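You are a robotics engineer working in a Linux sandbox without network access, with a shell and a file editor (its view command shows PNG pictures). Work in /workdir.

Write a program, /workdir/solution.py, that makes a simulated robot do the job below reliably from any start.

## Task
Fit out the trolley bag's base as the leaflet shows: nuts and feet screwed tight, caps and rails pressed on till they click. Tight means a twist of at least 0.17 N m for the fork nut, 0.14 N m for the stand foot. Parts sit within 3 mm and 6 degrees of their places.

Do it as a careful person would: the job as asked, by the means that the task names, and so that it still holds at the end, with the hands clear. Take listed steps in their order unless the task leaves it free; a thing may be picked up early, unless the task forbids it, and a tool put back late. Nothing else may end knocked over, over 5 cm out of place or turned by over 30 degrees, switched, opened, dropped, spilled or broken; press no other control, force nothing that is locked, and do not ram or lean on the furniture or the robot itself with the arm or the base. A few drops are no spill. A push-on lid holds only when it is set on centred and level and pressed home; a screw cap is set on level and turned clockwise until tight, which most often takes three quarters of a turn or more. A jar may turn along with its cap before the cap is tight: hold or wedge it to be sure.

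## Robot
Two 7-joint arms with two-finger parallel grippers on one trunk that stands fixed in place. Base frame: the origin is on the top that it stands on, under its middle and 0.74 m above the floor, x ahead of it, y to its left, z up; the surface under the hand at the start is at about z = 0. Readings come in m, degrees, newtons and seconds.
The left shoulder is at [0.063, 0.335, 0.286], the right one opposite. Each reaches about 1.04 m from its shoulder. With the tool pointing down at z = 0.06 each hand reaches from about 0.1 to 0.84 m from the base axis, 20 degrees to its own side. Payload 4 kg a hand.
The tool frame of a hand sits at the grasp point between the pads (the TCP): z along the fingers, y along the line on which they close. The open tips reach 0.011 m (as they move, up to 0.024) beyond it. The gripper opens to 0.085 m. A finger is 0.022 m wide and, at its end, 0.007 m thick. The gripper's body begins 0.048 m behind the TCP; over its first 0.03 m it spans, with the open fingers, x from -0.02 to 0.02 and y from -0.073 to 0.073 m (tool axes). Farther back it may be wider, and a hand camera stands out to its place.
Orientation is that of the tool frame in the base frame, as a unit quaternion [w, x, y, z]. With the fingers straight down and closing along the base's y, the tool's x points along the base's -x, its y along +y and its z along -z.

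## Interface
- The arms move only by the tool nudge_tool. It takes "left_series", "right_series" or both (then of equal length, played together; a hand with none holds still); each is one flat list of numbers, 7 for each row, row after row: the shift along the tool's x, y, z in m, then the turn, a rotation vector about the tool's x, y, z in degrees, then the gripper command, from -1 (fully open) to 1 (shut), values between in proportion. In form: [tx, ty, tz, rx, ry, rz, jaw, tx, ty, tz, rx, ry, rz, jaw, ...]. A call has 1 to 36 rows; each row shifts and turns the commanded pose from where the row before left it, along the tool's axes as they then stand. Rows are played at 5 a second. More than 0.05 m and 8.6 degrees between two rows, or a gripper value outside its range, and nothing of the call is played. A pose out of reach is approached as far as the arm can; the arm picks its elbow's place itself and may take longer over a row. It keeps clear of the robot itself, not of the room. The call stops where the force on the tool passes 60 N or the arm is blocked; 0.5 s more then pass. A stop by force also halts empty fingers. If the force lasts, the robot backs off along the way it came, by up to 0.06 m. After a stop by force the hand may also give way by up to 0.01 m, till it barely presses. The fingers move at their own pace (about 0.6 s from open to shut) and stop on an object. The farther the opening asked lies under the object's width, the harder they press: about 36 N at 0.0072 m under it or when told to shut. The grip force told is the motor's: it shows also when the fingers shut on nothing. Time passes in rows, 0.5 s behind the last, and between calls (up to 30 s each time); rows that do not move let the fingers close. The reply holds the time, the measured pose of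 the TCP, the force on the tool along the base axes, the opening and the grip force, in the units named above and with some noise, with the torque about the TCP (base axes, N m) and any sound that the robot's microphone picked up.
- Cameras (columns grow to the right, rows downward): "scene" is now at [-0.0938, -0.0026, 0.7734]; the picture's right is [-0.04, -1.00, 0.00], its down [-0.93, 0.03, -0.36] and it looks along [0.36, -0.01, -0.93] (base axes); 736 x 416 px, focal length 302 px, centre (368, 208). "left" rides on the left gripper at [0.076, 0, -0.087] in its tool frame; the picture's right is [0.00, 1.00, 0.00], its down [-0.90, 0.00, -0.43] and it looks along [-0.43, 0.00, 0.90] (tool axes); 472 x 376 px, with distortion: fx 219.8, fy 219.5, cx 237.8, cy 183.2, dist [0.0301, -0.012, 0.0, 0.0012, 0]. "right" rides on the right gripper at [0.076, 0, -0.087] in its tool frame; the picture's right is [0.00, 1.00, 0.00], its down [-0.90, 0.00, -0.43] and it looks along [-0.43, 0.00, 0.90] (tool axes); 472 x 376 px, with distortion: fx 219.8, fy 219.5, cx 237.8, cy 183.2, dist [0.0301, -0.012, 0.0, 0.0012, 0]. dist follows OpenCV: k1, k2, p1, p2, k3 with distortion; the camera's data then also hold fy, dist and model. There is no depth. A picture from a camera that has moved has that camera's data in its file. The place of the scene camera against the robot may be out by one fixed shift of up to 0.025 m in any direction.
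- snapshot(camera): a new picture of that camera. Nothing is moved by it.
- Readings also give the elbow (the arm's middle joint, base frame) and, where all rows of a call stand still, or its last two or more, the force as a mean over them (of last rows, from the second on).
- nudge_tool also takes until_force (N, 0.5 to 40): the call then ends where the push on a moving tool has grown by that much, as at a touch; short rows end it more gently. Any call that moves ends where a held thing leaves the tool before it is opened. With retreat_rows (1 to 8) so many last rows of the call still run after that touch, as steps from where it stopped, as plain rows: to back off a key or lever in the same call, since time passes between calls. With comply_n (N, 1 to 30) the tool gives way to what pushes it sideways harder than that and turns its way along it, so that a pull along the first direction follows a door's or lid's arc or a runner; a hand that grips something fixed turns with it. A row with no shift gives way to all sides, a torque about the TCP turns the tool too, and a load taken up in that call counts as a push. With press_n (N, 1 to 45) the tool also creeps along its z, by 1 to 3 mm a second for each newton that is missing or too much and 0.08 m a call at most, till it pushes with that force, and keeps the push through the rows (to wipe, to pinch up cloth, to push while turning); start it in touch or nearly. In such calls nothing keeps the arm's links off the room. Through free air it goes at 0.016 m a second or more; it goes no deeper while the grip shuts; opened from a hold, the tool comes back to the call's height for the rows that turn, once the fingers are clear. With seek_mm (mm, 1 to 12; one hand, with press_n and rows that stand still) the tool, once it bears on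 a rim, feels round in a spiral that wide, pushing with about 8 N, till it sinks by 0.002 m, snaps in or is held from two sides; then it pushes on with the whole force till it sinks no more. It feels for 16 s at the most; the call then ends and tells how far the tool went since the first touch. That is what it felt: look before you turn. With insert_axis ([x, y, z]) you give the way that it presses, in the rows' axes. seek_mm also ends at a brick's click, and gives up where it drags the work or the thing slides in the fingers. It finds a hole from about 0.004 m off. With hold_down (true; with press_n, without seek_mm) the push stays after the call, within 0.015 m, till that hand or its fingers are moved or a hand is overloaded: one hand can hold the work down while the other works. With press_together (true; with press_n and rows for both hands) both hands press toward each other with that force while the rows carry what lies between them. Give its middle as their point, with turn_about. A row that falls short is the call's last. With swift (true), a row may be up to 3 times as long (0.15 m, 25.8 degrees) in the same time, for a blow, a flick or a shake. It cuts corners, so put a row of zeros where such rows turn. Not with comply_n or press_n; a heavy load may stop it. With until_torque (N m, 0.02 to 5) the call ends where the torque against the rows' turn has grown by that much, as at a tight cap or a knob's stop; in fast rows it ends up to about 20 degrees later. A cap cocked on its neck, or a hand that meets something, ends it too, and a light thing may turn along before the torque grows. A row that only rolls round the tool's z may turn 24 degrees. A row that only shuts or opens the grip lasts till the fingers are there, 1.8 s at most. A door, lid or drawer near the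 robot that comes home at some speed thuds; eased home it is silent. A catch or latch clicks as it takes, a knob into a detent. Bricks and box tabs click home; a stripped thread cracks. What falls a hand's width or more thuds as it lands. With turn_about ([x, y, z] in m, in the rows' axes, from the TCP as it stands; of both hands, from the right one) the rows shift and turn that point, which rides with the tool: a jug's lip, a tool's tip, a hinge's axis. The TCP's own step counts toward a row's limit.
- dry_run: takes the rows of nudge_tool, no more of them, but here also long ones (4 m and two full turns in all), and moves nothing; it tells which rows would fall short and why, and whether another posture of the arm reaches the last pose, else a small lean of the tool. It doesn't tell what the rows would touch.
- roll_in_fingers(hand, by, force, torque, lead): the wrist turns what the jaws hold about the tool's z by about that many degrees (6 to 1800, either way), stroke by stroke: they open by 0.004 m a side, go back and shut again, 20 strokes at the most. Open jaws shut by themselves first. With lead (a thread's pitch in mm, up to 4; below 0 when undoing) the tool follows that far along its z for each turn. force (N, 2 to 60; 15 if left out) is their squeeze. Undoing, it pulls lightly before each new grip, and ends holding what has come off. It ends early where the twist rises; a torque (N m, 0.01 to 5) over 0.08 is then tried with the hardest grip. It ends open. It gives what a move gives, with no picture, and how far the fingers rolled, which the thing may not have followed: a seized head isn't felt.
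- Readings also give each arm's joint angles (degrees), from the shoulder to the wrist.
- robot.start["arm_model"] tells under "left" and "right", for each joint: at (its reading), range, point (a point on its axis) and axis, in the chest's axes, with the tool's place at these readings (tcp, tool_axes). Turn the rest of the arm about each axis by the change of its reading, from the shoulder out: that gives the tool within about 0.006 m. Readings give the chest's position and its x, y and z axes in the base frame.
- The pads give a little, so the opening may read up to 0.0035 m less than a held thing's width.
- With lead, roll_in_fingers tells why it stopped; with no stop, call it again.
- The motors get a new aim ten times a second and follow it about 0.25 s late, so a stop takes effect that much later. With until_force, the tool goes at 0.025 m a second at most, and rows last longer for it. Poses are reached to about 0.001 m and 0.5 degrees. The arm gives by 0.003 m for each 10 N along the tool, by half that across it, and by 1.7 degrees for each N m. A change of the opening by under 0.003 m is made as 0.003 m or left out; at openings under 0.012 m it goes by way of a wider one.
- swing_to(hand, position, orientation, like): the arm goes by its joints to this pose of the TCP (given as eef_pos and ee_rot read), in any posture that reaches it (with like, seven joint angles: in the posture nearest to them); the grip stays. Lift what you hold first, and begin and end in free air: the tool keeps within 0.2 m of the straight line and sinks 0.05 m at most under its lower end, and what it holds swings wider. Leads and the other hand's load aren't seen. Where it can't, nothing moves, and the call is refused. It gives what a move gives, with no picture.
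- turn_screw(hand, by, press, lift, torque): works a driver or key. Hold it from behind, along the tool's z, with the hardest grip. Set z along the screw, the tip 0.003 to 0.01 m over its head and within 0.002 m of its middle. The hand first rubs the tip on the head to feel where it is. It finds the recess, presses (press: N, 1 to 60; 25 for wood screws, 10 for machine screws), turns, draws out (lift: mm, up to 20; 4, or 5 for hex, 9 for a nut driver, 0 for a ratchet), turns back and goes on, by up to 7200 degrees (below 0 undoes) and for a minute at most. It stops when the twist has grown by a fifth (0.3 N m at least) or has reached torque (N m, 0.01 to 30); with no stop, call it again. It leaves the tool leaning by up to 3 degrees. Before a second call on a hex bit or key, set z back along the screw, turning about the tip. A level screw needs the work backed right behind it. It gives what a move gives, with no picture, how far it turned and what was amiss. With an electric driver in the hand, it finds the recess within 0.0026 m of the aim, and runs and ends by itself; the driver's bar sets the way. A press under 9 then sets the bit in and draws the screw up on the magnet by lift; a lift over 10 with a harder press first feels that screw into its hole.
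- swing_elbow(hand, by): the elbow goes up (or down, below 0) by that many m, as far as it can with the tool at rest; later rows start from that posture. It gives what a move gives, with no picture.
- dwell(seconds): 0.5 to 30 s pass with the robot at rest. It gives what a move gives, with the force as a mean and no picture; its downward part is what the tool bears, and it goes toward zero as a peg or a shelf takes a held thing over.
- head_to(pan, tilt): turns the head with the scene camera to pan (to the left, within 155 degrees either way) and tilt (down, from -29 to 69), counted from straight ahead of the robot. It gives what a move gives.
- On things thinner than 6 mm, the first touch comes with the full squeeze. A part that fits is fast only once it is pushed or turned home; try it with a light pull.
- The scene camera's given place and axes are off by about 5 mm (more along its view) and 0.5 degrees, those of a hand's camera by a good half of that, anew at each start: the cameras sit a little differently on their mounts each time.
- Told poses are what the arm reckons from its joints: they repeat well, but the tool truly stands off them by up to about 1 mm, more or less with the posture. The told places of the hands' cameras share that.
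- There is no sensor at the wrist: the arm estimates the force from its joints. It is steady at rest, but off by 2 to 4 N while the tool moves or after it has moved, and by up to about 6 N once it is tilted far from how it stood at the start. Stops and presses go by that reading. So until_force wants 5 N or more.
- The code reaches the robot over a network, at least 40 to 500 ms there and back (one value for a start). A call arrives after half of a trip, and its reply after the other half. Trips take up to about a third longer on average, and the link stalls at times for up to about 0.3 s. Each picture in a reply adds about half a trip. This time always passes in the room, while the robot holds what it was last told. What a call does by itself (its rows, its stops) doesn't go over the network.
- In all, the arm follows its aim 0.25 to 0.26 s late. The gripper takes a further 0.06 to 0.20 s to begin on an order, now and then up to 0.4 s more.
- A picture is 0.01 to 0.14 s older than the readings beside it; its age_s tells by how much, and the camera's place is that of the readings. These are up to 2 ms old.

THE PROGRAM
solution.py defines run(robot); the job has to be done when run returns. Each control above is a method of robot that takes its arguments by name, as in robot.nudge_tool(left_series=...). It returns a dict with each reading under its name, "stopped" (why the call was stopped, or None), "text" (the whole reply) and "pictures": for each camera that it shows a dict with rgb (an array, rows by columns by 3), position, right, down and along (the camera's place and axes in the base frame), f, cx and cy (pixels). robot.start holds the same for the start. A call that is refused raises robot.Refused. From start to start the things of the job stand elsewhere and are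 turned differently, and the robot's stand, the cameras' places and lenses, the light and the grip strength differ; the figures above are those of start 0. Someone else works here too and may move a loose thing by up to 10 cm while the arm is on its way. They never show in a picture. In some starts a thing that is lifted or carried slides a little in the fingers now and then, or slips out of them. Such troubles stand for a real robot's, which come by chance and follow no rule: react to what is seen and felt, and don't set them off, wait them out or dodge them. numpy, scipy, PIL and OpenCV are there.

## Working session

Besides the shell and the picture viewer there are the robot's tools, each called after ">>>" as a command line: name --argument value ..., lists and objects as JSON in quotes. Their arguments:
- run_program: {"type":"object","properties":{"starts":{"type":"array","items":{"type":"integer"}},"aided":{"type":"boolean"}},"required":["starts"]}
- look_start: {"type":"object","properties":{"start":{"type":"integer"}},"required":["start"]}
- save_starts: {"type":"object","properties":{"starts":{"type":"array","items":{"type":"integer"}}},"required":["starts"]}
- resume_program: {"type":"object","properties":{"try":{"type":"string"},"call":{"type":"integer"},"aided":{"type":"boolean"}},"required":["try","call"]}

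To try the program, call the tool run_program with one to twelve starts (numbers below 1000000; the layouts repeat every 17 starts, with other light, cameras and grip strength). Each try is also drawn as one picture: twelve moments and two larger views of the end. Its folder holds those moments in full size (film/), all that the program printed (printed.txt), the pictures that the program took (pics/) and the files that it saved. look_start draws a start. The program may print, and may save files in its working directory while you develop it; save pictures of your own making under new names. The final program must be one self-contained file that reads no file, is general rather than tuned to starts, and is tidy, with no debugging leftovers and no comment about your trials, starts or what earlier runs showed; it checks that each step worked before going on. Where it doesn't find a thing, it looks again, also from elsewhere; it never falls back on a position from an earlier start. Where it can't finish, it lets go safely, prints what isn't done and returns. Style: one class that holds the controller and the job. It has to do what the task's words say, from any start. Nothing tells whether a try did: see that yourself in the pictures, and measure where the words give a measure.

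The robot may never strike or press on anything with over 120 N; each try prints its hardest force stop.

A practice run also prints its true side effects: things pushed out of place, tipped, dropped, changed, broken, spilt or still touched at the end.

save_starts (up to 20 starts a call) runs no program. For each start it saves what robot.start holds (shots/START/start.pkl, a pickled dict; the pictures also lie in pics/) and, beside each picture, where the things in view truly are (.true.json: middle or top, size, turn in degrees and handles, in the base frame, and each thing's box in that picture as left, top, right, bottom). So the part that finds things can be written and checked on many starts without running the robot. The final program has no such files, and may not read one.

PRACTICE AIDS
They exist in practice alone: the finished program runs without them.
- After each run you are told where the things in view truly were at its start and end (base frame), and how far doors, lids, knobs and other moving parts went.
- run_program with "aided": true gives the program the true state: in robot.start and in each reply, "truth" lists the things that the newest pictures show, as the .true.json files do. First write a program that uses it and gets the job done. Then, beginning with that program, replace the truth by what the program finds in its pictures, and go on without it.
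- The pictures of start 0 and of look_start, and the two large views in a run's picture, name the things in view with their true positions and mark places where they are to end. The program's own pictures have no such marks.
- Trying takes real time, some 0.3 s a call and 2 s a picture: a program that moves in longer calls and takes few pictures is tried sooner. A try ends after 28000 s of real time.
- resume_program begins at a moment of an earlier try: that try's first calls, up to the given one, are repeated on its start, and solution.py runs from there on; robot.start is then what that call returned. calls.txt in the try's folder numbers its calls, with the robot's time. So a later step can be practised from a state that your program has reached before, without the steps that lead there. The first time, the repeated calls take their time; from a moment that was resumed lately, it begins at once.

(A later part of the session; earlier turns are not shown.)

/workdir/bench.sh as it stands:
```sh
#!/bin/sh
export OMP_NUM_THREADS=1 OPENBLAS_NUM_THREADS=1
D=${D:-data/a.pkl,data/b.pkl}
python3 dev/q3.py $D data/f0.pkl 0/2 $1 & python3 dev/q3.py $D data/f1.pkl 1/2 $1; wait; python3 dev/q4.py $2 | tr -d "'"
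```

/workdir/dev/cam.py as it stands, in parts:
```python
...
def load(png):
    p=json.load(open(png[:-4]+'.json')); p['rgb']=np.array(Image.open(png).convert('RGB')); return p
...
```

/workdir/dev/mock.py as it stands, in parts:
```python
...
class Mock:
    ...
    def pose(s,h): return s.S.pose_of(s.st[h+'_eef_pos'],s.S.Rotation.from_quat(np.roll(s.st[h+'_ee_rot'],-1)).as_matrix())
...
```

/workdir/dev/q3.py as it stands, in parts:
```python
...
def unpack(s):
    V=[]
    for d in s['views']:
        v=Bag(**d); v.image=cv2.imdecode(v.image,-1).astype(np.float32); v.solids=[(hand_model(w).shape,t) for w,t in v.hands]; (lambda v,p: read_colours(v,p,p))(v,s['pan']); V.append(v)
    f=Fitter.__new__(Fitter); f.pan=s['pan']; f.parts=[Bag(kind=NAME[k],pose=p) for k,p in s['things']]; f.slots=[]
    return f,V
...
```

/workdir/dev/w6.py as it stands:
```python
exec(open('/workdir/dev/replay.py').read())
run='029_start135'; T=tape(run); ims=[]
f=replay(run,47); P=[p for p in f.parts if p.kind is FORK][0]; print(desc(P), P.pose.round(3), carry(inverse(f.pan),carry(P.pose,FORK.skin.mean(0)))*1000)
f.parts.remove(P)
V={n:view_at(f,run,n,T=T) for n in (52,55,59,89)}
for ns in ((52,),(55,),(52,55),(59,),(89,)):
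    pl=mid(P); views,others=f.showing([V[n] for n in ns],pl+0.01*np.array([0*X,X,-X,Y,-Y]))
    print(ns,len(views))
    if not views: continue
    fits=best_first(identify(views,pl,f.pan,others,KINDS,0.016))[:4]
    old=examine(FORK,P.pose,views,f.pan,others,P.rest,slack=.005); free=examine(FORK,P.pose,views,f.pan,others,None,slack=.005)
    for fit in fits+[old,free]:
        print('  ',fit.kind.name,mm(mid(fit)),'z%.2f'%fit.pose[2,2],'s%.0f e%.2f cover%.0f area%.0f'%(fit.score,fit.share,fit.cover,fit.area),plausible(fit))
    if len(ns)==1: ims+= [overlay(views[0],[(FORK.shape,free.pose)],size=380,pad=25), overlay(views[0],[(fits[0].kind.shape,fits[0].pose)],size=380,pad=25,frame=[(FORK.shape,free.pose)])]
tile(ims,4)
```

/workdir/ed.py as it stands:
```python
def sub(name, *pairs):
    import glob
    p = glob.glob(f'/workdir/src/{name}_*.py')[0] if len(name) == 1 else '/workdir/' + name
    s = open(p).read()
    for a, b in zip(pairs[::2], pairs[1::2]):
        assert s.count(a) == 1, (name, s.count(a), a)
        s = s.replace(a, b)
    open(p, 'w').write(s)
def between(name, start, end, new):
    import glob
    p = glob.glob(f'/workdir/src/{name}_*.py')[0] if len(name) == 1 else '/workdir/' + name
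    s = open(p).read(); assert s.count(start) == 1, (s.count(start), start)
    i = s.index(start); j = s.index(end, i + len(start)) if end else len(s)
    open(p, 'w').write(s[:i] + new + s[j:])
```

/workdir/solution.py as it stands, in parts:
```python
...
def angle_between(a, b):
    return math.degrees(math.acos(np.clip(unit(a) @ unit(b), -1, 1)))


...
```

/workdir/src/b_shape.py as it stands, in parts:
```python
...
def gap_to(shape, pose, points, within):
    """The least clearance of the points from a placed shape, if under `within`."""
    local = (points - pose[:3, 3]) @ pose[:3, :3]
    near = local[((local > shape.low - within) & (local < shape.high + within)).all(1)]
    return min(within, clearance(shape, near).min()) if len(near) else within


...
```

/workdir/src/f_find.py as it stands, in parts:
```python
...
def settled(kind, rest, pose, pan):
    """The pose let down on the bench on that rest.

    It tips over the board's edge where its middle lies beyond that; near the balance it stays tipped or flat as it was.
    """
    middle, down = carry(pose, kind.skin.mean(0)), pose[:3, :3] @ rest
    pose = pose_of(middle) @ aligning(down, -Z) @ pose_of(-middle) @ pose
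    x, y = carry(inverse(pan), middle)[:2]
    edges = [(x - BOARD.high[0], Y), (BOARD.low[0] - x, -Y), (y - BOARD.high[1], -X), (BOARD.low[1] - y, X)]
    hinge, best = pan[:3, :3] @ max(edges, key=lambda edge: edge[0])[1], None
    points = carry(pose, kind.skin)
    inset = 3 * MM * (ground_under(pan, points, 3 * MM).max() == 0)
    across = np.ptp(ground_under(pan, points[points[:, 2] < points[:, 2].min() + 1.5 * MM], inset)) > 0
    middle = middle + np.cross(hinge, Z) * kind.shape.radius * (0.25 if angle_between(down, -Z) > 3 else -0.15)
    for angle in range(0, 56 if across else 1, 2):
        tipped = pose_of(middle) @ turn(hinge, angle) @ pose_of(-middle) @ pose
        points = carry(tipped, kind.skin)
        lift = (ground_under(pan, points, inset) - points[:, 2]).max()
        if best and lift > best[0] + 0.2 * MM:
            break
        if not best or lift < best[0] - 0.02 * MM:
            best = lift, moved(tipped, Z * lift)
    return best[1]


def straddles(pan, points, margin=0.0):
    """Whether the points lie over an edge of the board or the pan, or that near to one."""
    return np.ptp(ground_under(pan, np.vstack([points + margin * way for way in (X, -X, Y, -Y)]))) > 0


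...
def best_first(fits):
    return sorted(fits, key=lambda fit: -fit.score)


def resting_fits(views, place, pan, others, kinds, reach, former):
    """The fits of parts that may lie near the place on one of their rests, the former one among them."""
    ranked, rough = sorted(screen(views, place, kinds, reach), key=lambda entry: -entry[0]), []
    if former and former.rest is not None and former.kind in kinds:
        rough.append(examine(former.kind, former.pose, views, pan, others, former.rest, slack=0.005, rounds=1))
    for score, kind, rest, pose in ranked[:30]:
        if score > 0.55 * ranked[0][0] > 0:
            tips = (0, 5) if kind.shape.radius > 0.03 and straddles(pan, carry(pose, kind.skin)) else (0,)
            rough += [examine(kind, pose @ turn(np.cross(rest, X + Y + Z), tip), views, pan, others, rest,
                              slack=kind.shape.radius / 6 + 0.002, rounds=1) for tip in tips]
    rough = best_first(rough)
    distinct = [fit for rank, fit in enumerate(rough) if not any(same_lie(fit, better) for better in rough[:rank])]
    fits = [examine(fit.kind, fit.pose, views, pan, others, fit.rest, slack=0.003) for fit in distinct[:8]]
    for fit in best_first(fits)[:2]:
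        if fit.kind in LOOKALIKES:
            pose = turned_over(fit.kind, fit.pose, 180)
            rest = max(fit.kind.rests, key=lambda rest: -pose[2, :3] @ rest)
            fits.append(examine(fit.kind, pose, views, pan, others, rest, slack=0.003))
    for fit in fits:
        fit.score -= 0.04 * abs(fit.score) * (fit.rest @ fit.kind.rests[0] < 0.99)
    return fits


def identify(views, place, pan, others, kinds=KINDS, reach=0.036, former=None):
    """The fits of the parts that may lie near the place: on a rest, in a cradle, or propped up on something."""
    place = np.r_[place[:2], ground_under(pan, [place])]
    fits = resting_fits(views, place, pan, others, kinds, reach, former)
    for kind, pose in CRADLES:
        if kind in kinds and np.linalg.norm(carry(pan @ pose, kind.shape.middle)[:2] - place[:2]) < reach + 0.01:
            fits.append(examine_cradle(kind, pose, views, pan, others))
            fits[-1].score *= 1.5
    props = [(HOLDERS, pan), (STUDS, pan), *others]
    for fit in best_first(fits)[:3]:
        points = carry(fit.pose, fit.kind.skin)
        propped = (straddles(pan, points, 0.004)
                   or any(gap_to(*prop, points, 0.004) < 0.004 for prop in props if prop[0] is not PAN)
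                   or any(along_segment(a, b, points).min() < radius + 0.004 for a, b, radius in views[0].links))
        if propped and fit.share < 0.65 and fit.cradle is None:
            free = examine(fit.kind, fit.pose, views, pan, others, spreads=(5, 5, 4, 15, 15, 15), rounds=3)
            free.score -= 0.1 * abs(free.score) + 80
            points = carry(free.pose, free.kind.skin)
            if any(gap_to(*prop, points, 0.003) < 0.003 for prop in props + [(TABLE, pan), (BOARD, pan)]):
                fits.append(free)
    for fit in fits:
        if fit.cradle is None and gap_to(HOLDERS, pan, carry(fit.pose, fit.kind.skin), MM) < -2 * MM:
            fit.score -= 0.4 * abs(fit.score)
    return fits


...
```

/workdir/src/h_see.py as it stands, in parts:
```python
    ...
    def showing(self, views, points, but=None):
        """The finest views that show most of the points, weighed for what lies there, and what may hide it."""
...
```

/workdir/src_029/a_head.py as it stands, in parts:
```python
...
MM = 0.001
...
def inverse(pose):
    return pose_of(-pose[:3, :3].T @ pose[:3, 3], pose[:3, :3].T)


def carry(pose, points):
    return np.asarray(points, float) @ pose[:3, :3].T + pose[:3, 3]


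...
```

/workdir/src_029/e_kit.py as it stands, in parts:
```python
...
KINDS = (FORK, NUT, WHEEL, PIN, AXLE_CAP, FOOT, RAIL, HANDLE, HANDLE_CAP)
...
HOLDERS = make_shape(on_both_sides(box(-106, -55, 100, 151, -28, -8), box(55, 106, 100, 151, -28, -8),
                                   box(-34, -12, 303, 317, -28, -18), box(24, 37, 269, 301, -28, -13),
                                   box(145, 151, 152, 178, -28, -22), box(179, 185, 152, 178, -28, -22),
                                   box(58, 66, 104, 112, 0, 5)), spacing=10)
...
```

```bash
cd /workdir && mkdir -p data/old && mv data/f0_old.pkl data/f1_old.pkl data/old/ && python3 dev/q4.py 1 | tr -d "'" | cut -c1-200; python3 - <<'EOF'
import pickle
for f in ('data/old/f0_old.pkl','data/f0.pkl'):
    R=pickle.load(open('/workdir/'+f,'rb')); print(f,len(R),sorted({r['run'][:3] for r in R}))
EOF
ls -la data/*.pkl
```

```text
134 020_start33 121 (fork nut, side) 90 2 [0.8 1.2] GOT rk nut t49 c601/700 e0.50 L133 r0 4mm TRUE rk nut t90 c601/822 e0.46 L135 r0
188 016_start16 74 (fork nut, tilt) 53 2 [0.8 1.2] GOT rk nut t70 c1436/924 e0.76 L148 r0 4mm TRUE rk nut t49 c1371/893 e0.48 L151 r0
238 016_start5 135 (fork nut, tilt) 43 2 [0.8 1.1] GOT rk nut t49 c624/742 e0.70 L144 r0 5mm TRUE []
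29 020_start20 437 (stand foot, side) 93 1 [1.1] GOT d foot t93 c841/1474 e0.45 L104 r0 7mm TRUE []
195 016_start16 354 (axle cap, side) 82 2 [0.8 1.1] GOT le cap t60 c418/1026 e0.49 L132 r0 5mm TRUE le cap t90 c461/916 e0.25 L138 r0
199 016_start16 461 (axle cap, flip) 180 1 [0.7] GOT d foot t104 c1531/3240 e0.53 L129 r0 27mm TRUE []
239 016_start5 142 (fork nut, tilt) 43 2 [0.8 1.1] GOT rk nut t48 c649/712 e0.66 L122 r0 5mm TRUE []
287 016_start9 337 (fork nut, side) 90 2 [0.9 1.2] GOT le cap t90 c841/947 e0.84 L153 r0 22mm TRUE []
323 (3, 5, {(fork nut, side): 1, (fork nut, tilt): 1, (axle cap, side): 1})
margins [0.05 0.08 0.11 0.17 0.25]
data/old/f0_old.pkl 179 ['021']
data/f0.pkl 161 ['016', '019', '020']
-rw-r--r-- 1 agent agent 68094012 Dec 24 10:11 data/a.pkl
-rw-r--r-- 1 agent agent 83255137 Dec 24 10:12 data/b.pkl
-rw-r--r-- 1 agent agent 83798534 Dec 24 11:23 data/c.pkl
-rw-r--r-- 1 agent agent 74653058 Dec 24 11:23 data/d.pkl
-rw-r--r-- 1 agent agent   617828 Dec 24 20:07 data/f0.pkl
-rw-r--r-- 1 agent agent   607855 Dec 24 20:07 data/f1.pkl
```

```bash
cd /workdir && time D=data/c.pkl,data/d.pkl ./bench.sh 2>&1 | tail -25
```

```text
357 (16, 16, {(fork nut, up): 1, (axle pin, side): 2, (fork nut, flip): 6, (skid rail, side): 1, (skid rail, flip): 1, (fork nut, side): 3, (axle cap, side): 1, (wheel fork, lean): 1})
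margins [-0.1   0.04  0.09  0.16  0.27]
real	2m0.385s
user	3m52.603s
sys	0m0.732s
```

```bash
cd /workdir && python3 dev/q4.py 1 | tr -d "'" | cut -c1-200 | grep -E "wheel fork|TRUE \[\]"; python3 - <<'EOF'
import pickle,numpy as np
old={r['j']:r for f in ('f0_old','f1_old') for r in pickle.load(open(f'/workdir/data/old/{f}.pkl','rb'))}
new={r['j']:r for f in ('f0','f1') for r in pickle.load(open(f'/workdir/data/{f}.pkl','rb'))}
def tilt(t): return np.degrees(np.arccos(np.clip(t['pose'][2,2],-1,1)))
def good(r,t):
    T=r['truth']; return t['kind'] in T['name'] and abs(tilt(t)-T['tilt'])<14 and np.linalg.norm(t['mid']-T['centre'])<.0045
for j in old:
    a,b=[max(r[j]['fits'],key=lambda t:t['score'],default=None) for r in (old,new)]
    if a and b and good(old[j],a)!=good(new[j],b): print(j,old[j]['run'],old[j]['n'],old[j]['truth'],'old',good(old[j],a),a['kind'],round(tilt(a)),round(a['score']),'new',b['kind'],round(tilt(b)),round(b['score']))
EOF
```

```text
116 021_start6 373 (wheel, flip) 180 2 [0.9 1.2] GOT wheel t0 c1631/3919 e0.97 L304 r0 1mm TRUE []
118 021_start6 380 (wheel, flip) 180 2 [0.8 0.9] GOT wheel t0 c2718/4759 e0.95 L361 r0 1mm TRUE []
134 021_start8 112 (fork nut, flip) 180 2 [0.8 0.9] GOT rk nut t90 c894/1126 e0.36 L225 r0 11mm TRUE []
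180 021_start10 520 (wheel, flip) 152 2 [0.8 0.9] GOT d foot t92 c2119/3360 e0.28 L222 r0 11mm TRUE []
252 021_start16 96 (fork nut, tilt) 53 1 [0.9] GOT le cap t90 c172/336 e0.44 L46 r0 5mm TRUE []
302 021_start20 523 (handle cap, up) 0 2 [1.  1.2] GOT l fork t90 c2521/6883 e0.19 L662 r0 28mm TRUE []
304 021_start20 526 (handle cap, up) 0 2 [0.9 1. ] GOT l fork t90 c3747/9668 e0.12 L737 r0 31mm TRUE []
322 021_start30 478 (wheel, flip) 180 2 [0.8 1. ] GOT wheel t0 c2859/5065 e0.89 L328 r0 0mm TRUE []
117 021_start6 376 (wheel, flip) 180 2 [0.8 0.9] GOT wheel t0 c2601/4696 e0.92 L343 r0 1mm TRUE []
119 021_start6 401 (wheel, flip) 180 2 [0.8 1. ] GOT wheel t0 c2835/4515 e0.97 L196 r0 1mm TRUE []
127 021_start6 585 (handle cap, up) 0 2 [0.8 1.1] GOT le pin t95 c1177/1180 e0.20 L213 r0 11mm TRUE []
133 021_start8 109 (fork nut, flip) 180 1 [0.9] GOT le pin t90 c524/475 e0.30 L87 r0 19mm TRUE []
179 021_start10 516 (wheel, flip) 152 2 [0.8 1. ] GOT d foot t93 c4287/5176 e0.26 L269 r0 9mm TRUE []
241 021_start13 440 (grab handle, tilt) 65 2 [0.8 0.9] GOT d rail t177 c4701/5115 e0.50 L415 r0 18mm TRUE []
287 021_start20 217 (handle cap, up) 0 2 [0.8 1.1] GOT rk nut t90 c953/962 e0.61 L135 r0 21mm TRUE []
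303 021_start20 526 (wheel fork, lean) 8 2 [0.8 0.9] GOT l fork t1 c8210/9635 e0.45 L922 r0 6mm TRUE l fork t8 c9017/9666 e0.75 L935 r0
349 021_start33 426 (wheel, up) 0 2 [0.9 1.5] GOT l fork t90 c3174/6077 e0.24 L599 r0 18mm TRUE []
357 (16, 16, {(fork nut, up): 1, (axle pin, side): 2, (fork nut, flip): 6, (skid rail, side): 1, (skid rail, flip): 1, (fork nut, side): 3, (axle cap, side): 1, (wheel fork, lean): 1})
252 021_start16 96 {'name': 'fork nut', 'centre': [0.172, 0.459, 0.012], 'size': [0.025, 0.025, 0.016], 'yaw': 24.0, 'tilt': 53, 'foot_top_z': [-0.006, 0.03]} old True fork nut 55 218 new handle cap 90 173
303 021_start20 526 {'name': 'wheel fork', 'centre': [0.445, 0.105, 0.04], 'size': [0.038, 0.094, 0.048], 'yaw': 79.0, 'tilt': 8, 'foot_top_z': [0.009, 0.07]} old True wheel fork 8 12143 new wheel fork 1 8193
```

```bash
cd /workdir && python3 - <<'EOF'
from ed import *
sub('f','''            tips = (0, 5) if kind.shape.radius > 0.03 and straddles(pan, carry(pose, kind.skin)) else (0,)''','''            tips = (0, 5) if straddles(pan, carry(pose, kind.skin)) else (0,)''')
EOF
cat > dev/x4.py <<'EOF'
import sys; sys.argv=['x']
exec(open('/workdir/dev/q3.py').read().split("if __name__")[0])
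S=[s for d in ('data/c.pkl','data/d.pkl') for s in pickle.load(open(d,'rb'))]
for j in (303,252):
    s=S[j]; f,V=unpack(s); c=np.array(s['truth']['centre']); rng=np.random.default_rng(j); place=c+np.r_[rng.normal(0,.003,2),0]
    shown,others=f.showing(V,place+0.01*np.array([0*X,X,-X,Y,-Y]))
    for fit in best_first(identify(shown,place,f.pan,others,KINDS,.016))[:5]:
        print(j,fit.kind.name,mm(mid(fit)),mm(carry(inverse(f.pan),mid(fit))),'tilt%.0f'%np.degrees(np.arccos(fit.pose[2,2])),'s%.0f e%.2f'%(fit.score,fit.share),fit.rest,'holders %.1f'%(1000*gap_to(HOLDERS,f.pan,carry(fit.pose,fit.kind.skin),MM)))
EOF
OMP_NUM_THREADS=1 python3 dev/x4.py
```

```text
303 wheel fork [446.5 104.1  34.2] [ 155.9 -116.3   -2.8] tilt1 s8193 e0.45 [-0. -0. -1.] holders 0.3
303 wheel fork [446.6 104.7  39.6] [ 156.1 -115.7    2.6] tilt8 s7286 e0.75 None holders -2.5
303 wheel fork [439.  106.3  23.5] [ 148.4 -114.1  -13.5] tilt141 s7158 e0.40 [-0.62  0.    0.78] holders -1.0
303 wheel fork [439.7 106.8  26.9] [ 149.1 -113.5  -10.1] tilt146 s6992 e0.46 None holders -0.3
303 wheel fork [451.4 105.4  34.1] [ 160.8 -115.    -2.9] tilt179 s4957 e0.30 [0. 0. 1.] holders 1.0
252 handle cap [173.4 456.    8.3] [-67.  385.4 -28.7] tilt90 s173 e0.44 [1. 0. 0.] holders 1.0
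252 axle pin [167.6 454.5  40.2] [-72.8 383.9   3.2] tilt0 s137 e0.38 [-0. -0. -1.] holders 1.0
252 handle cap [172.9 457.   17.9] [-67.5 386.3 -19.1] tilt83 s133 e0.51 None holders 1.0
252 handle cap [174.6 457.3  14.5] [-65.8 386.7 -22.5] tilt71 s131 e0.38 [1. 0. 0.] holders 1.0
252 fork nut [172.5 457.2  12.4] [-67.9 386.6 -24.6] tilt90 s126 e0.34 [1. 0. 0.] holders 1.0
```

```bash
cd /workdir && python3 - <<'EOF'
from ed import *
sub('f','''            tips = (0, 5) if straddles(pan, carry(pose, kind.skin)) else (0,)''','''            tips = (0, 5) if kind.shape.radius > 0.03 and straddles(pan, carry(pose, kind.skin)) else (0,)''',
'''    middle = middle + np.cross(hinge, Z) * kind.shape.radius * (0.25 if angle_between(down, -Z) > 3 else -0.15)''',
'''    sway = kind.shape.radius if angle_between(down, -Z) > 3 else min(0, 0.025 - kind.shape.radius)
    middle = middle + np.cross(hinge, Z) * sway / 4''',
'''        if fit.cradle is None and gap_to(HOLDERS, pan, carry(fit.pose, fit.kind.skin), MM) < -2 * MM:''',
'''        if fit.cradle is None and fit.share < 0.7 and gap_to(HOLDERS, pan, carry(fit.pose, fit.kind.skin), MM) < -0.002:''')
EOF
export OMP_NUM_THREADS=1; python3 dev/x4.py; python3 dev/w6.py | grep -A1 "^(" ; ./mk.sh && awk 'length>120' solution.py; python3 -m pyflakes solution.py 2>/dev/null; cat mk.sh; cat src/i_plan.py
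```

```text
303 wheel fork [446.6 104.7  39.6] [ 156.1 -115.7    2.6] tilt8 s12143 e0.75 None holders -2.5
303 wheel fork [446.5 104.1  34.2] [ 155.9 -116.3   -2.8] tilt1 s8193 e0.45 [-0. -0. -1.] holders 0.3
303 wheel fork [439.  106.3  23.5] [ 148.4 -114.1  -13.5] tilt141 s7158 e0.40 [-0.62  0.    0.78] holders -1.0
303 wheel fork [439.7 106.8  26.9] [ 149.1 -113.5  -10.1] tilt146 s6992 e0.46 None holders -0.3
303 wheel fork [451.4 105.4  34.1] [ 160.8 -115.    -2.9] tilt179 s4957 e0.30 [0. 0. 1.] holders 1.0
252 fork nut [171.9 459.2  12.1] [-68.5 388.6 -24.9] tilt55 s218 e0.56 None holders 1.0
252 handle cap [173.4 456.    8.3] [-67.  385.4 -28.7] tilt90 s174 e0.44 [1. 0. 0.] holders 1.0
252 fork nut [171.5 459.8  11.7] [-68.9 389.2 -25.3] tilt46 s138 e0.38 [-0. -0. -1.] holders 1.0
252 handle cap [172.9 456.9  18. ] [-67.5 386.3 -19. ] tilt83 s133 e0.51 None holders 1.0
252 fork nut [172.4 457.2  12.4] [-68.  386.6 -24.6] tilt90 s129 e0.35 [1. 0. 0.] holders 1.0
(52,) 1
   stand foot [446.6 357.5  26.3] z0.04 s1867 e0.56 cover1832 area1867 True
--
(55,) 0
(52, 55) 1
   stand foot [446.6 357.5  26.3] z0.04 s1867 e0.56 cover1832 area1867 True
--
(59,) 1
   wheel fork [452.  343.3  32.1] z1.00 s5339 e0.69 cover3865 area4059 True
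--
(89,) 1
   wheel fork [451.3 342.9  32.7] z1.00 s6444 e0.80 cover4207 area4501 True
#!/bin/sh
# mk.sh [eN]: the program alone, or with the debugging layer and an experiment behind it
if [ -z "$1" ]; then cat src/[a-z]_*.py | grep -v '#D$' > solution.py; else cat src/[a-y]_*.py dev/armconst.py dev/dbg.py dev/$1.py > solution.py; fi
    # ------------------------------------------------------------ planning grasps

    def jaw_room(self, tool, width, obstacles, own):
        """How wide the fingers may stand on their way to the pose, as (cost, opening), or None."""
        if not self.hand_has_room(tool, width, obstacles, 0.5 * MM):
            return None
        for cost, margin, gap in ((0, 16, 5), (0.7, 12, 3.5), (1.5, 8, 2.2), (3, 6, 1.2), (5, 4, 0.6)):
            opening = min(OPEN, width + margin * MM)
            if all(self.hand_has_room(moved(tool, Z * lift * MM), opening, obstacles + own, (lift + 0.4) * MM, APPROACH)
                   for lift in (gap, 0)):
                return cost, opening
        return None

    def access(self, hand, options, width, obstacles, own=(), start=None, further=lambda tool: [], load=None):
        """The easiest of the options, (cost, tool pose), at which the hand can come in and grip that width.

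        The arm must also get to the `further` poses from there, and a load must have room around it.
        """
        options = [(cost + 2 * sum(alike(tool, failed) for failed in self.failures), tool) for cost, tool in options]
        ranked = [(cost + effort, cost, tool) for cost, tool in options
                  for effort, _ in self.ranked_postures(hand, tool, start)[:1]]
        best = None
        for least, cost, tool in sorted(ranked, key=lambda entry: entry[0]):
            if best and least >= best.cost:
                break
            if load is not None and not self.has_room(carry(moved(tool, Z * 0.012), load), obstacles, 0.011):
                continue
            jaws = self.jaw_room(tool, width, obstacles, list(own))
            reach = jaws and self.posture(hand, tool, jaws[1], start)
            if not reach:
                continue
            back = tool @ shift(z=-APPROACH)
            above = moved(back, Z * max(0, TRAVEL_HEIGHT + 0.03 - back[2, 3]))
            onward = [moved(tool, Z * TRAVEL_HEIGHT), back, above, *further(tool)]
            reaches = list(itertools.takewhile(
                bool, (self.posture(hand, pose, jaws[1], reach.joints, 95) for pose in onward)))
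            if len(reaches) == len(onward):
                cost += jaws[0] + reach.cost + max(other.cramped for other in (reach, *reaches))
                cost += 4 * (not self.in_sight(hand, reach.joints, tool[:3, 3]))
                if not best or cost < best.cost:
                    best = Bag(cost=cost, hand=hand, tool=tool, opening=jaws[1], joints=reach.joints)
        return best

    def pick_poses(self, part, grasp, near):
        """(cost, tool pose) for taking the part with this grasp; given an earlier pick, only those near it."""
        tools = part.pose @ part.kind.twins @ grasp.pose
        return [(grasp.cost + lean / 12, tool) for lean, tool in zip(lean_of(tools), tools)
                if lean <= MAX_LEAN and (near is None or alike(tool, near.tool))]

    def picking(self, part, hand, grasp, options):
        """The easiest of the options for taking the part."""
        own = [(part.kind.shape, part.pose)]
        return self.access(hand, options, grasp.width, self.obstacles(part), own, self.joints(hand))

    def placing(self, slot, hand, grasp, start=None, lean_limit=1):
        """The easiest way to bring a part so grasped into the slot."""
        def further(tool):
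            rolls = (-65, -30, 30, 65) if slot.kind in TIGHT else ()
            return [self.before(slot, tool)] + [tool @ turn(Z, roll) for roll in rolls]

        tools = self.pan @ slot.pose @ slot.kind.twins @ grasp.pose
        inward = (slot.kind is AXLE_CAP) * (tools[:, :3, 0] @ self.way(slot) < 0)
        options = [(lean / 5 + 6 * hidden, tool) for lean, hidden, tool in zip(lean_of(tools), inward, tools)
                   if lean <= lean_limit + 30 * (slot.kind is WHEEL) and abs(tool[:3, 1] @ self.way(slot)) < 0.5]
        return options and self.access(hand, options, grasp.width, self.obstacles(slot), start=start, further=further)

    def way(self, slot):
        return self.pan[:3, :3] @ slot.way

    def before(self, slot, tool):
        """The pose drawn back along the slot's way till the part is free."""
        return moved(tool, -slot.free * self.way(slot))

    def stands(self, kind, grasp, rest):
        """(cost, tool pose) for setting the part down on that rest at the origin, upright or tipped within reason."""
        along = grasp.pose[:3, 2]
        rest = max(kind.twins[:, :3, :3] @ rest, key=lambda down: down @ along)
        full, (most, crest) = angle_between(rest, along), righting(kind, rest, along)
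        for lean in sorted({min(full, limit) for limit in (37, 45, 52, MAX_LEAN)}):
            tipped = full - lean
            if tipped > most:
                continue
            pose = aligning(turn(np.cross(rest, along), tipped)[:3, :3] @ rest if tipped else rest, -Z)
            pose[:3, 3] = -carry(pose, kind.shape.middle)
            part_low = carry(pose, kind.shape.corners)[:, 2].min()
            hand_low = min(carry(pose @ grasp.pose, hand_model(round(grasp.width / MM) + wider).fingers)[:, 2].min()
                           for wider in (0, 4))
            drop = max(0, part_low - hand_low + 0.7 * MM)
            height = carry(pose, kind.skin.mean(0))[2] - part_low + drop
            if drop < 4 * MM and (tipped < 12 or height < crest + 1.5 * MM):
                yield lean / 12 + tipped / 6 + drop / MM, moved(pose @ grasp.pose, Z * (drop - part_low))

    def staging(self, kind, hand, grasp, rest, but=None, start=None):
        """The easiest way to set a part so grasped down on that rest, where both hands can get at it."""
        options = []
        for (cost, stand), place in itertools.product(self.stands(kind, grasp, rest), carry(self.pan, SPARE_PLACES)):
            one_sided = sum(not 0.23 < np.linalg.norm((place - arm.shoulder)[:2]) < 0.68 for arm in self.arms.values())
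            place = pose_of((*place[:2], ground_under(self.pan, [place])[0]), self.pan[:3, :3])
            options += [(cost + 6 * one_sided, place @ turn(Z, yaw) @ stand) for yaw in range(0, 360, 30)]
        return options and self.access(hand, options, grasp.width, self.obstacles(but), start=start,
                                       load=carry(inverse(grasp.pose), kind.skin))

    def plan_direct(self, slot, part, hand, near):
        """Plans that take the part with a grasp that also brings it into the slot."""
        plans = []
        for grasp in part.kind.grasps:
            if (all(grasp.cost + 3 < plan.cost for plan in plans) and (options := self.pick_poses(part, grasp, near))
                    and (place := self.placing(slot, hand, grasp))
                    and (pick := self.picking(part, hand, grasp, options))):
                plans.append(Bag(cost=pick.cost + place.cost, part=part, grasp=grasp, pick=pick, rest=None))
        return plans

    def plan_staged(self, part, hand, rest, near):
        """Plans that take the part only to set it down on that rest."""
        ranked = []
        for grasp in part.kind.grasps:
            options = self.pick_poses(part, grasp, near)
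            if options and (costs := [cost for cost, _ in self.stands(part.kind, grasp, rest)]):
                ranked.append((min(costs) + min(cost for cost, _ in options), grasp, options))
        plans = []
        for least, grasp, options in sorted(ranked, key=lambda entry: entry[0]):
            if (sum(plan.cost < least + 8 for plan in plans) < 2 and len(plans) < 6
                    and (pick := self.picking(part, hand, grasp, options))
                    and (stage := self.staging(part.kind, hand, grasp, rest, part))):
                plans.append(Bag(cost=pick.cost + stage.cost, part=part, grasp=grasp, pick=pick, rest=rest))
        return plans

    def plan(self, slot, earlier=None):
        """How to take a part for the slot: straight there if that is easy, else to set it down more handily first.

        An earlier plan is only touched up: the hand keeps near where it was to go.
        """
        def cheapest(plans):
            return min(plans, default=None, key=lambda plan: (
                plan.cost + 2 * (other_hand(plan.pick.hand) not in self.parked) + 8 * (plan.part.share < 0.5)))

        def staged(rest):
            return cheapest(plan for part, hand in pairs for plan in self.plan_staged(part, hand, rest, near))

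        kind, near = slot.kind, earlier and earlier.pick
        pairs = [(part, hand) for part in self.parts if part.kind is kind for hand in ([near.hand] if near else HANDS)]
        best = cheapest(plan for part, hand in pairs for plan in self.plan_direct(slot, part, hand, near))
        if earlier:
            return best or (None if earlier.rest is None else staged(earlier.rest))
        for rank, rest in enumerate(kind.rests):
            awkward = best.pick.cost if best else np.inf
            if awkward > (14 if rank else 9) and (easier := staged(rest)) and easier.pick.cost + 5 < awkward:
                best = easier
        return best

    def plan_shove(self, part):
        """The easiest way to push a part that no grasp gets at along the bench, to where it has more room; or None."""
        points, obstacles = carry(part.pose, part.kind.skin), self.obstacles(part) + self.posts
        obstacles.append((BACKDROP, self.room))
        middle, leans = points.mean(0), [np.eye(4)] + [turn(axis, angle) for axis in (X, Y) for angle in (-30, 30)]
        options = []
        for yaw in range(0, 360, 30):
            way, across = turn(Z, yaw)[:3, :2].T
            crowded = sum(not self.has_room(points + way * SHOVE * share + Z * lift * MM, obstacles, (lift - 2) * MM)
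                          for share, lift in ((0.25, 3), (0.5, 3), (0.75, 3), (1, 3), (1, 8), (1, 14), (1, 20)))
            outward = way @ unit(middle - carry(self.pan, 0.05 * X)) * (ground_under(self.pan, [middle])[0] == 0)
            rear = ((points - middle) @ way)[np.abs((points - middle) @ across) < 0.015].min()
            for spin, lean, height in itertools.product(range(0, 360, 90), leans, (0.003, 0.011)):
                tool = pointing_down(yaw + spin) @ lean @ shift(z=-tip_reach(0.008))
                fingers = carry(tool, hand_model(12).fingers)
                front = (fingers[fingers[:, 2] < np.ptp(points[:, 2])] @ way).max()
                tool = moved(tool, middle * (1, 1, 0) + way * (rear - front - 0.004)
                             + Z * (points[:, 2].min() + height - fingers[:, 2].min()))
                blocked = sum(not self.hand_has_room(moved(tool, way * SHOVE * share), 0.012, obstacles, MM)
                              for share in (0.3, 0.6, 0.9, 1.2))
                options.append((4 * (crowded + blocked) + 3 * outward + lean_of(tool) / 10 + height / 0.003, tool, way))
        accesses = [self.access(hand, [option[:2] for option in options], 0, self.obstacles(), start=self.joints(hand))
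                    for hand in HANDS]
        best = min(filter(None, accesses), default=None, key=lambda access: access.cost)
        if best:
            best.part, best.way = part, next(way for _, tool, way in options if tool is best.tool)
        return best
```

```bash
cd /workdir && python3 - <<'EOF'
from ed import *
sub('f','''    sway = kind.shape.radius if angle_between(down, -Z) > 3 else min(0, 0.025 - kind.shape.radius)
    middle = middle + np.cross(hinge, Z) * sway / 4''','''    sway = kind.shape.radius / 4 if angle_between(down, -Z) > 3 else min(0, 0.025 - kind.shape.radius) / 2
    middle = middle + np.cross(hinge, Z) * sway''',
'''    It tips over the board's edge where its middle lies beyond that; near the balance it stays tipped or flat as it was.''',
'''    It tips over the board's edge where its middle lies beyond that; near the balance it stays as it was.''')
EOF
export OMP_NUM_THREADS=1;  python3 dev/w6.py | grep -A1 "^(" ; D=data/a.pkl,data/b.pkl,data/c.pkl,data/d.pkl ./bench.sh; ./mk.sh && awk 'length>120' solution.py; ./mk.sh full; cat dev/full.py
```

```text
(52,) 1
   wheel fork [451.7 343.6  32.7] z1.00 s3627 e0.69 cover2564 area2734 True
--
(55,) 0
(52, 55) 1
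   wheel fork [451.7 343.6  32.7] z1.00 s3627 e0.69 cover2564 area2734 True
--
(59,) 1
   wheel fork [452.  343.3  32.1] z1.00 s5339 e0.69 cover3865 area4059 True
--
(89,) 1
   wheel fork [451.3 342.9  32.7] z1.00 s6444 e0.80 cover4207 area4501 True
680 (16, 23, {(fork nut, side): 2, (fork nut, tilt): 1, (fork nut, up): 1, (axle pin, side): 2, (fork nut, flip): 6, (skid rail, flip): 1, (axle cap, side): 3})
margins [0.01 0.07 0.1  0.17 0.26]
class Run(Dbg):
    def next_slot(s):
        if os.path.exists('/workdir/stop') or s.state['time_s'] > LIMIT: return None
        slot = super().next_slot()
        return None if slot and slot.tries >= TRIES else slot
LIMIT, TRIES = 3500, 20
def run(robot):
    f = Run(robot); import builtins; P = builtins.print; globals()['print'] = lambda *a, **k: P(*a, **{'file': f.out, **k})
    guarded(f, f.run); P(''.join('+' if x.done else '-' for x in f.slots), round(f.state['time_s']))
```

```bash
cd /workdir && python3 dev/q4.py 1 | tr -d "'" | cut -c1-170 | grep -E "TRUE \[\]" | grep -v "wheel, flip"
```

```text
238 016_start5 135 (fork nut, tilt) 43 2 [0.8 1.1] GOT rk nut t49 c624/742 e0.70 L144 r0 5mm TRUE []
352 021_start2 409 (wheel, side) 90 2 [0.9 1. ] GOT d rail t17 c1671/3188 e0.37 L350 r0 6mm TRUE []
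460 021_start8 112 (fork nut, flip) 180 2 [0.8 0.9] GOT rk nut t87 c868/1003 e0.45 L151 r0 7mm TRUE []
578 021_start16 96 (fork nut, tilt) 53 1 [0.9] GOT le cap t18 c157/387 e0.46 L65 r0 5mm TRUE []
628 021_start20 523 (handle cap, up) 0 2 [1.  1.2] GOT l fork t90 c2510/6864 e0.21 L660 r0 27mm TRUE []
630 021_start20 526 (handle cap, up) 0 2 [0.9 1. ] GOT l fork t90 c3725/9791 e0.17 L745 r0 31mm TRUE []
29 020_start20 437 (stand foot, side) 93 1 [1.1] GOT d foot t93 c841/1474 e0.45 L104 r0 7mm TRUE []
199 016_start16 461 (axle cap, flip) 180 1 [0.7] GOT d foot t104 c1531/3240 e0.53 L129 r0 27mm TRUE []
239 016_start5 142 (fork nut, tilt) 43 2 [0.8 1.1] GOT rk nut t48 c649/712 e0.66 L122 r0 5mm TRUE []
287 016_start9 337 (fork nut, side) 90 2 [0.9 1.2] GOT le cap t90 c841/947 e0.84 L153 r0 22mm TRUE []
453 021_start6 585 (handle cap, up) 0 2 [0.8 1.1] GOT d foot t93 c2949/6374 e0.39 L312 r0 31mm TRUE []
459 021_start8 109 (fork nut, flip) 180 1 [0.9] GOT rk nut t90 c442/489 e0.38 L94 r0 13mm TRUE []
525 021_start12 215 (fork nut, side) 90 2 [0.8 1. ] GOT rk nut t89 c47/370 e0.54 L209 r0 5mm TRUE []
567 021_start13 440 (grab handle, tilt) 65 2 [0.8 0.9] GOT d rail t177 c4697/5105 e0.49 L414 r0 18mm TRUE []
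613 021_start20 217 (handle cap, up) 0 2 [0.8 1.1] GOT rk nut t90 c954/962 e0.61 L135 r0 21mm TRUE []
675 021_start33 426 (wheel, up) 0 2 [0.9 1.5] GOT l fork t90 c3155/6079 e0.24 L597 r0 18mm TRUE []
```

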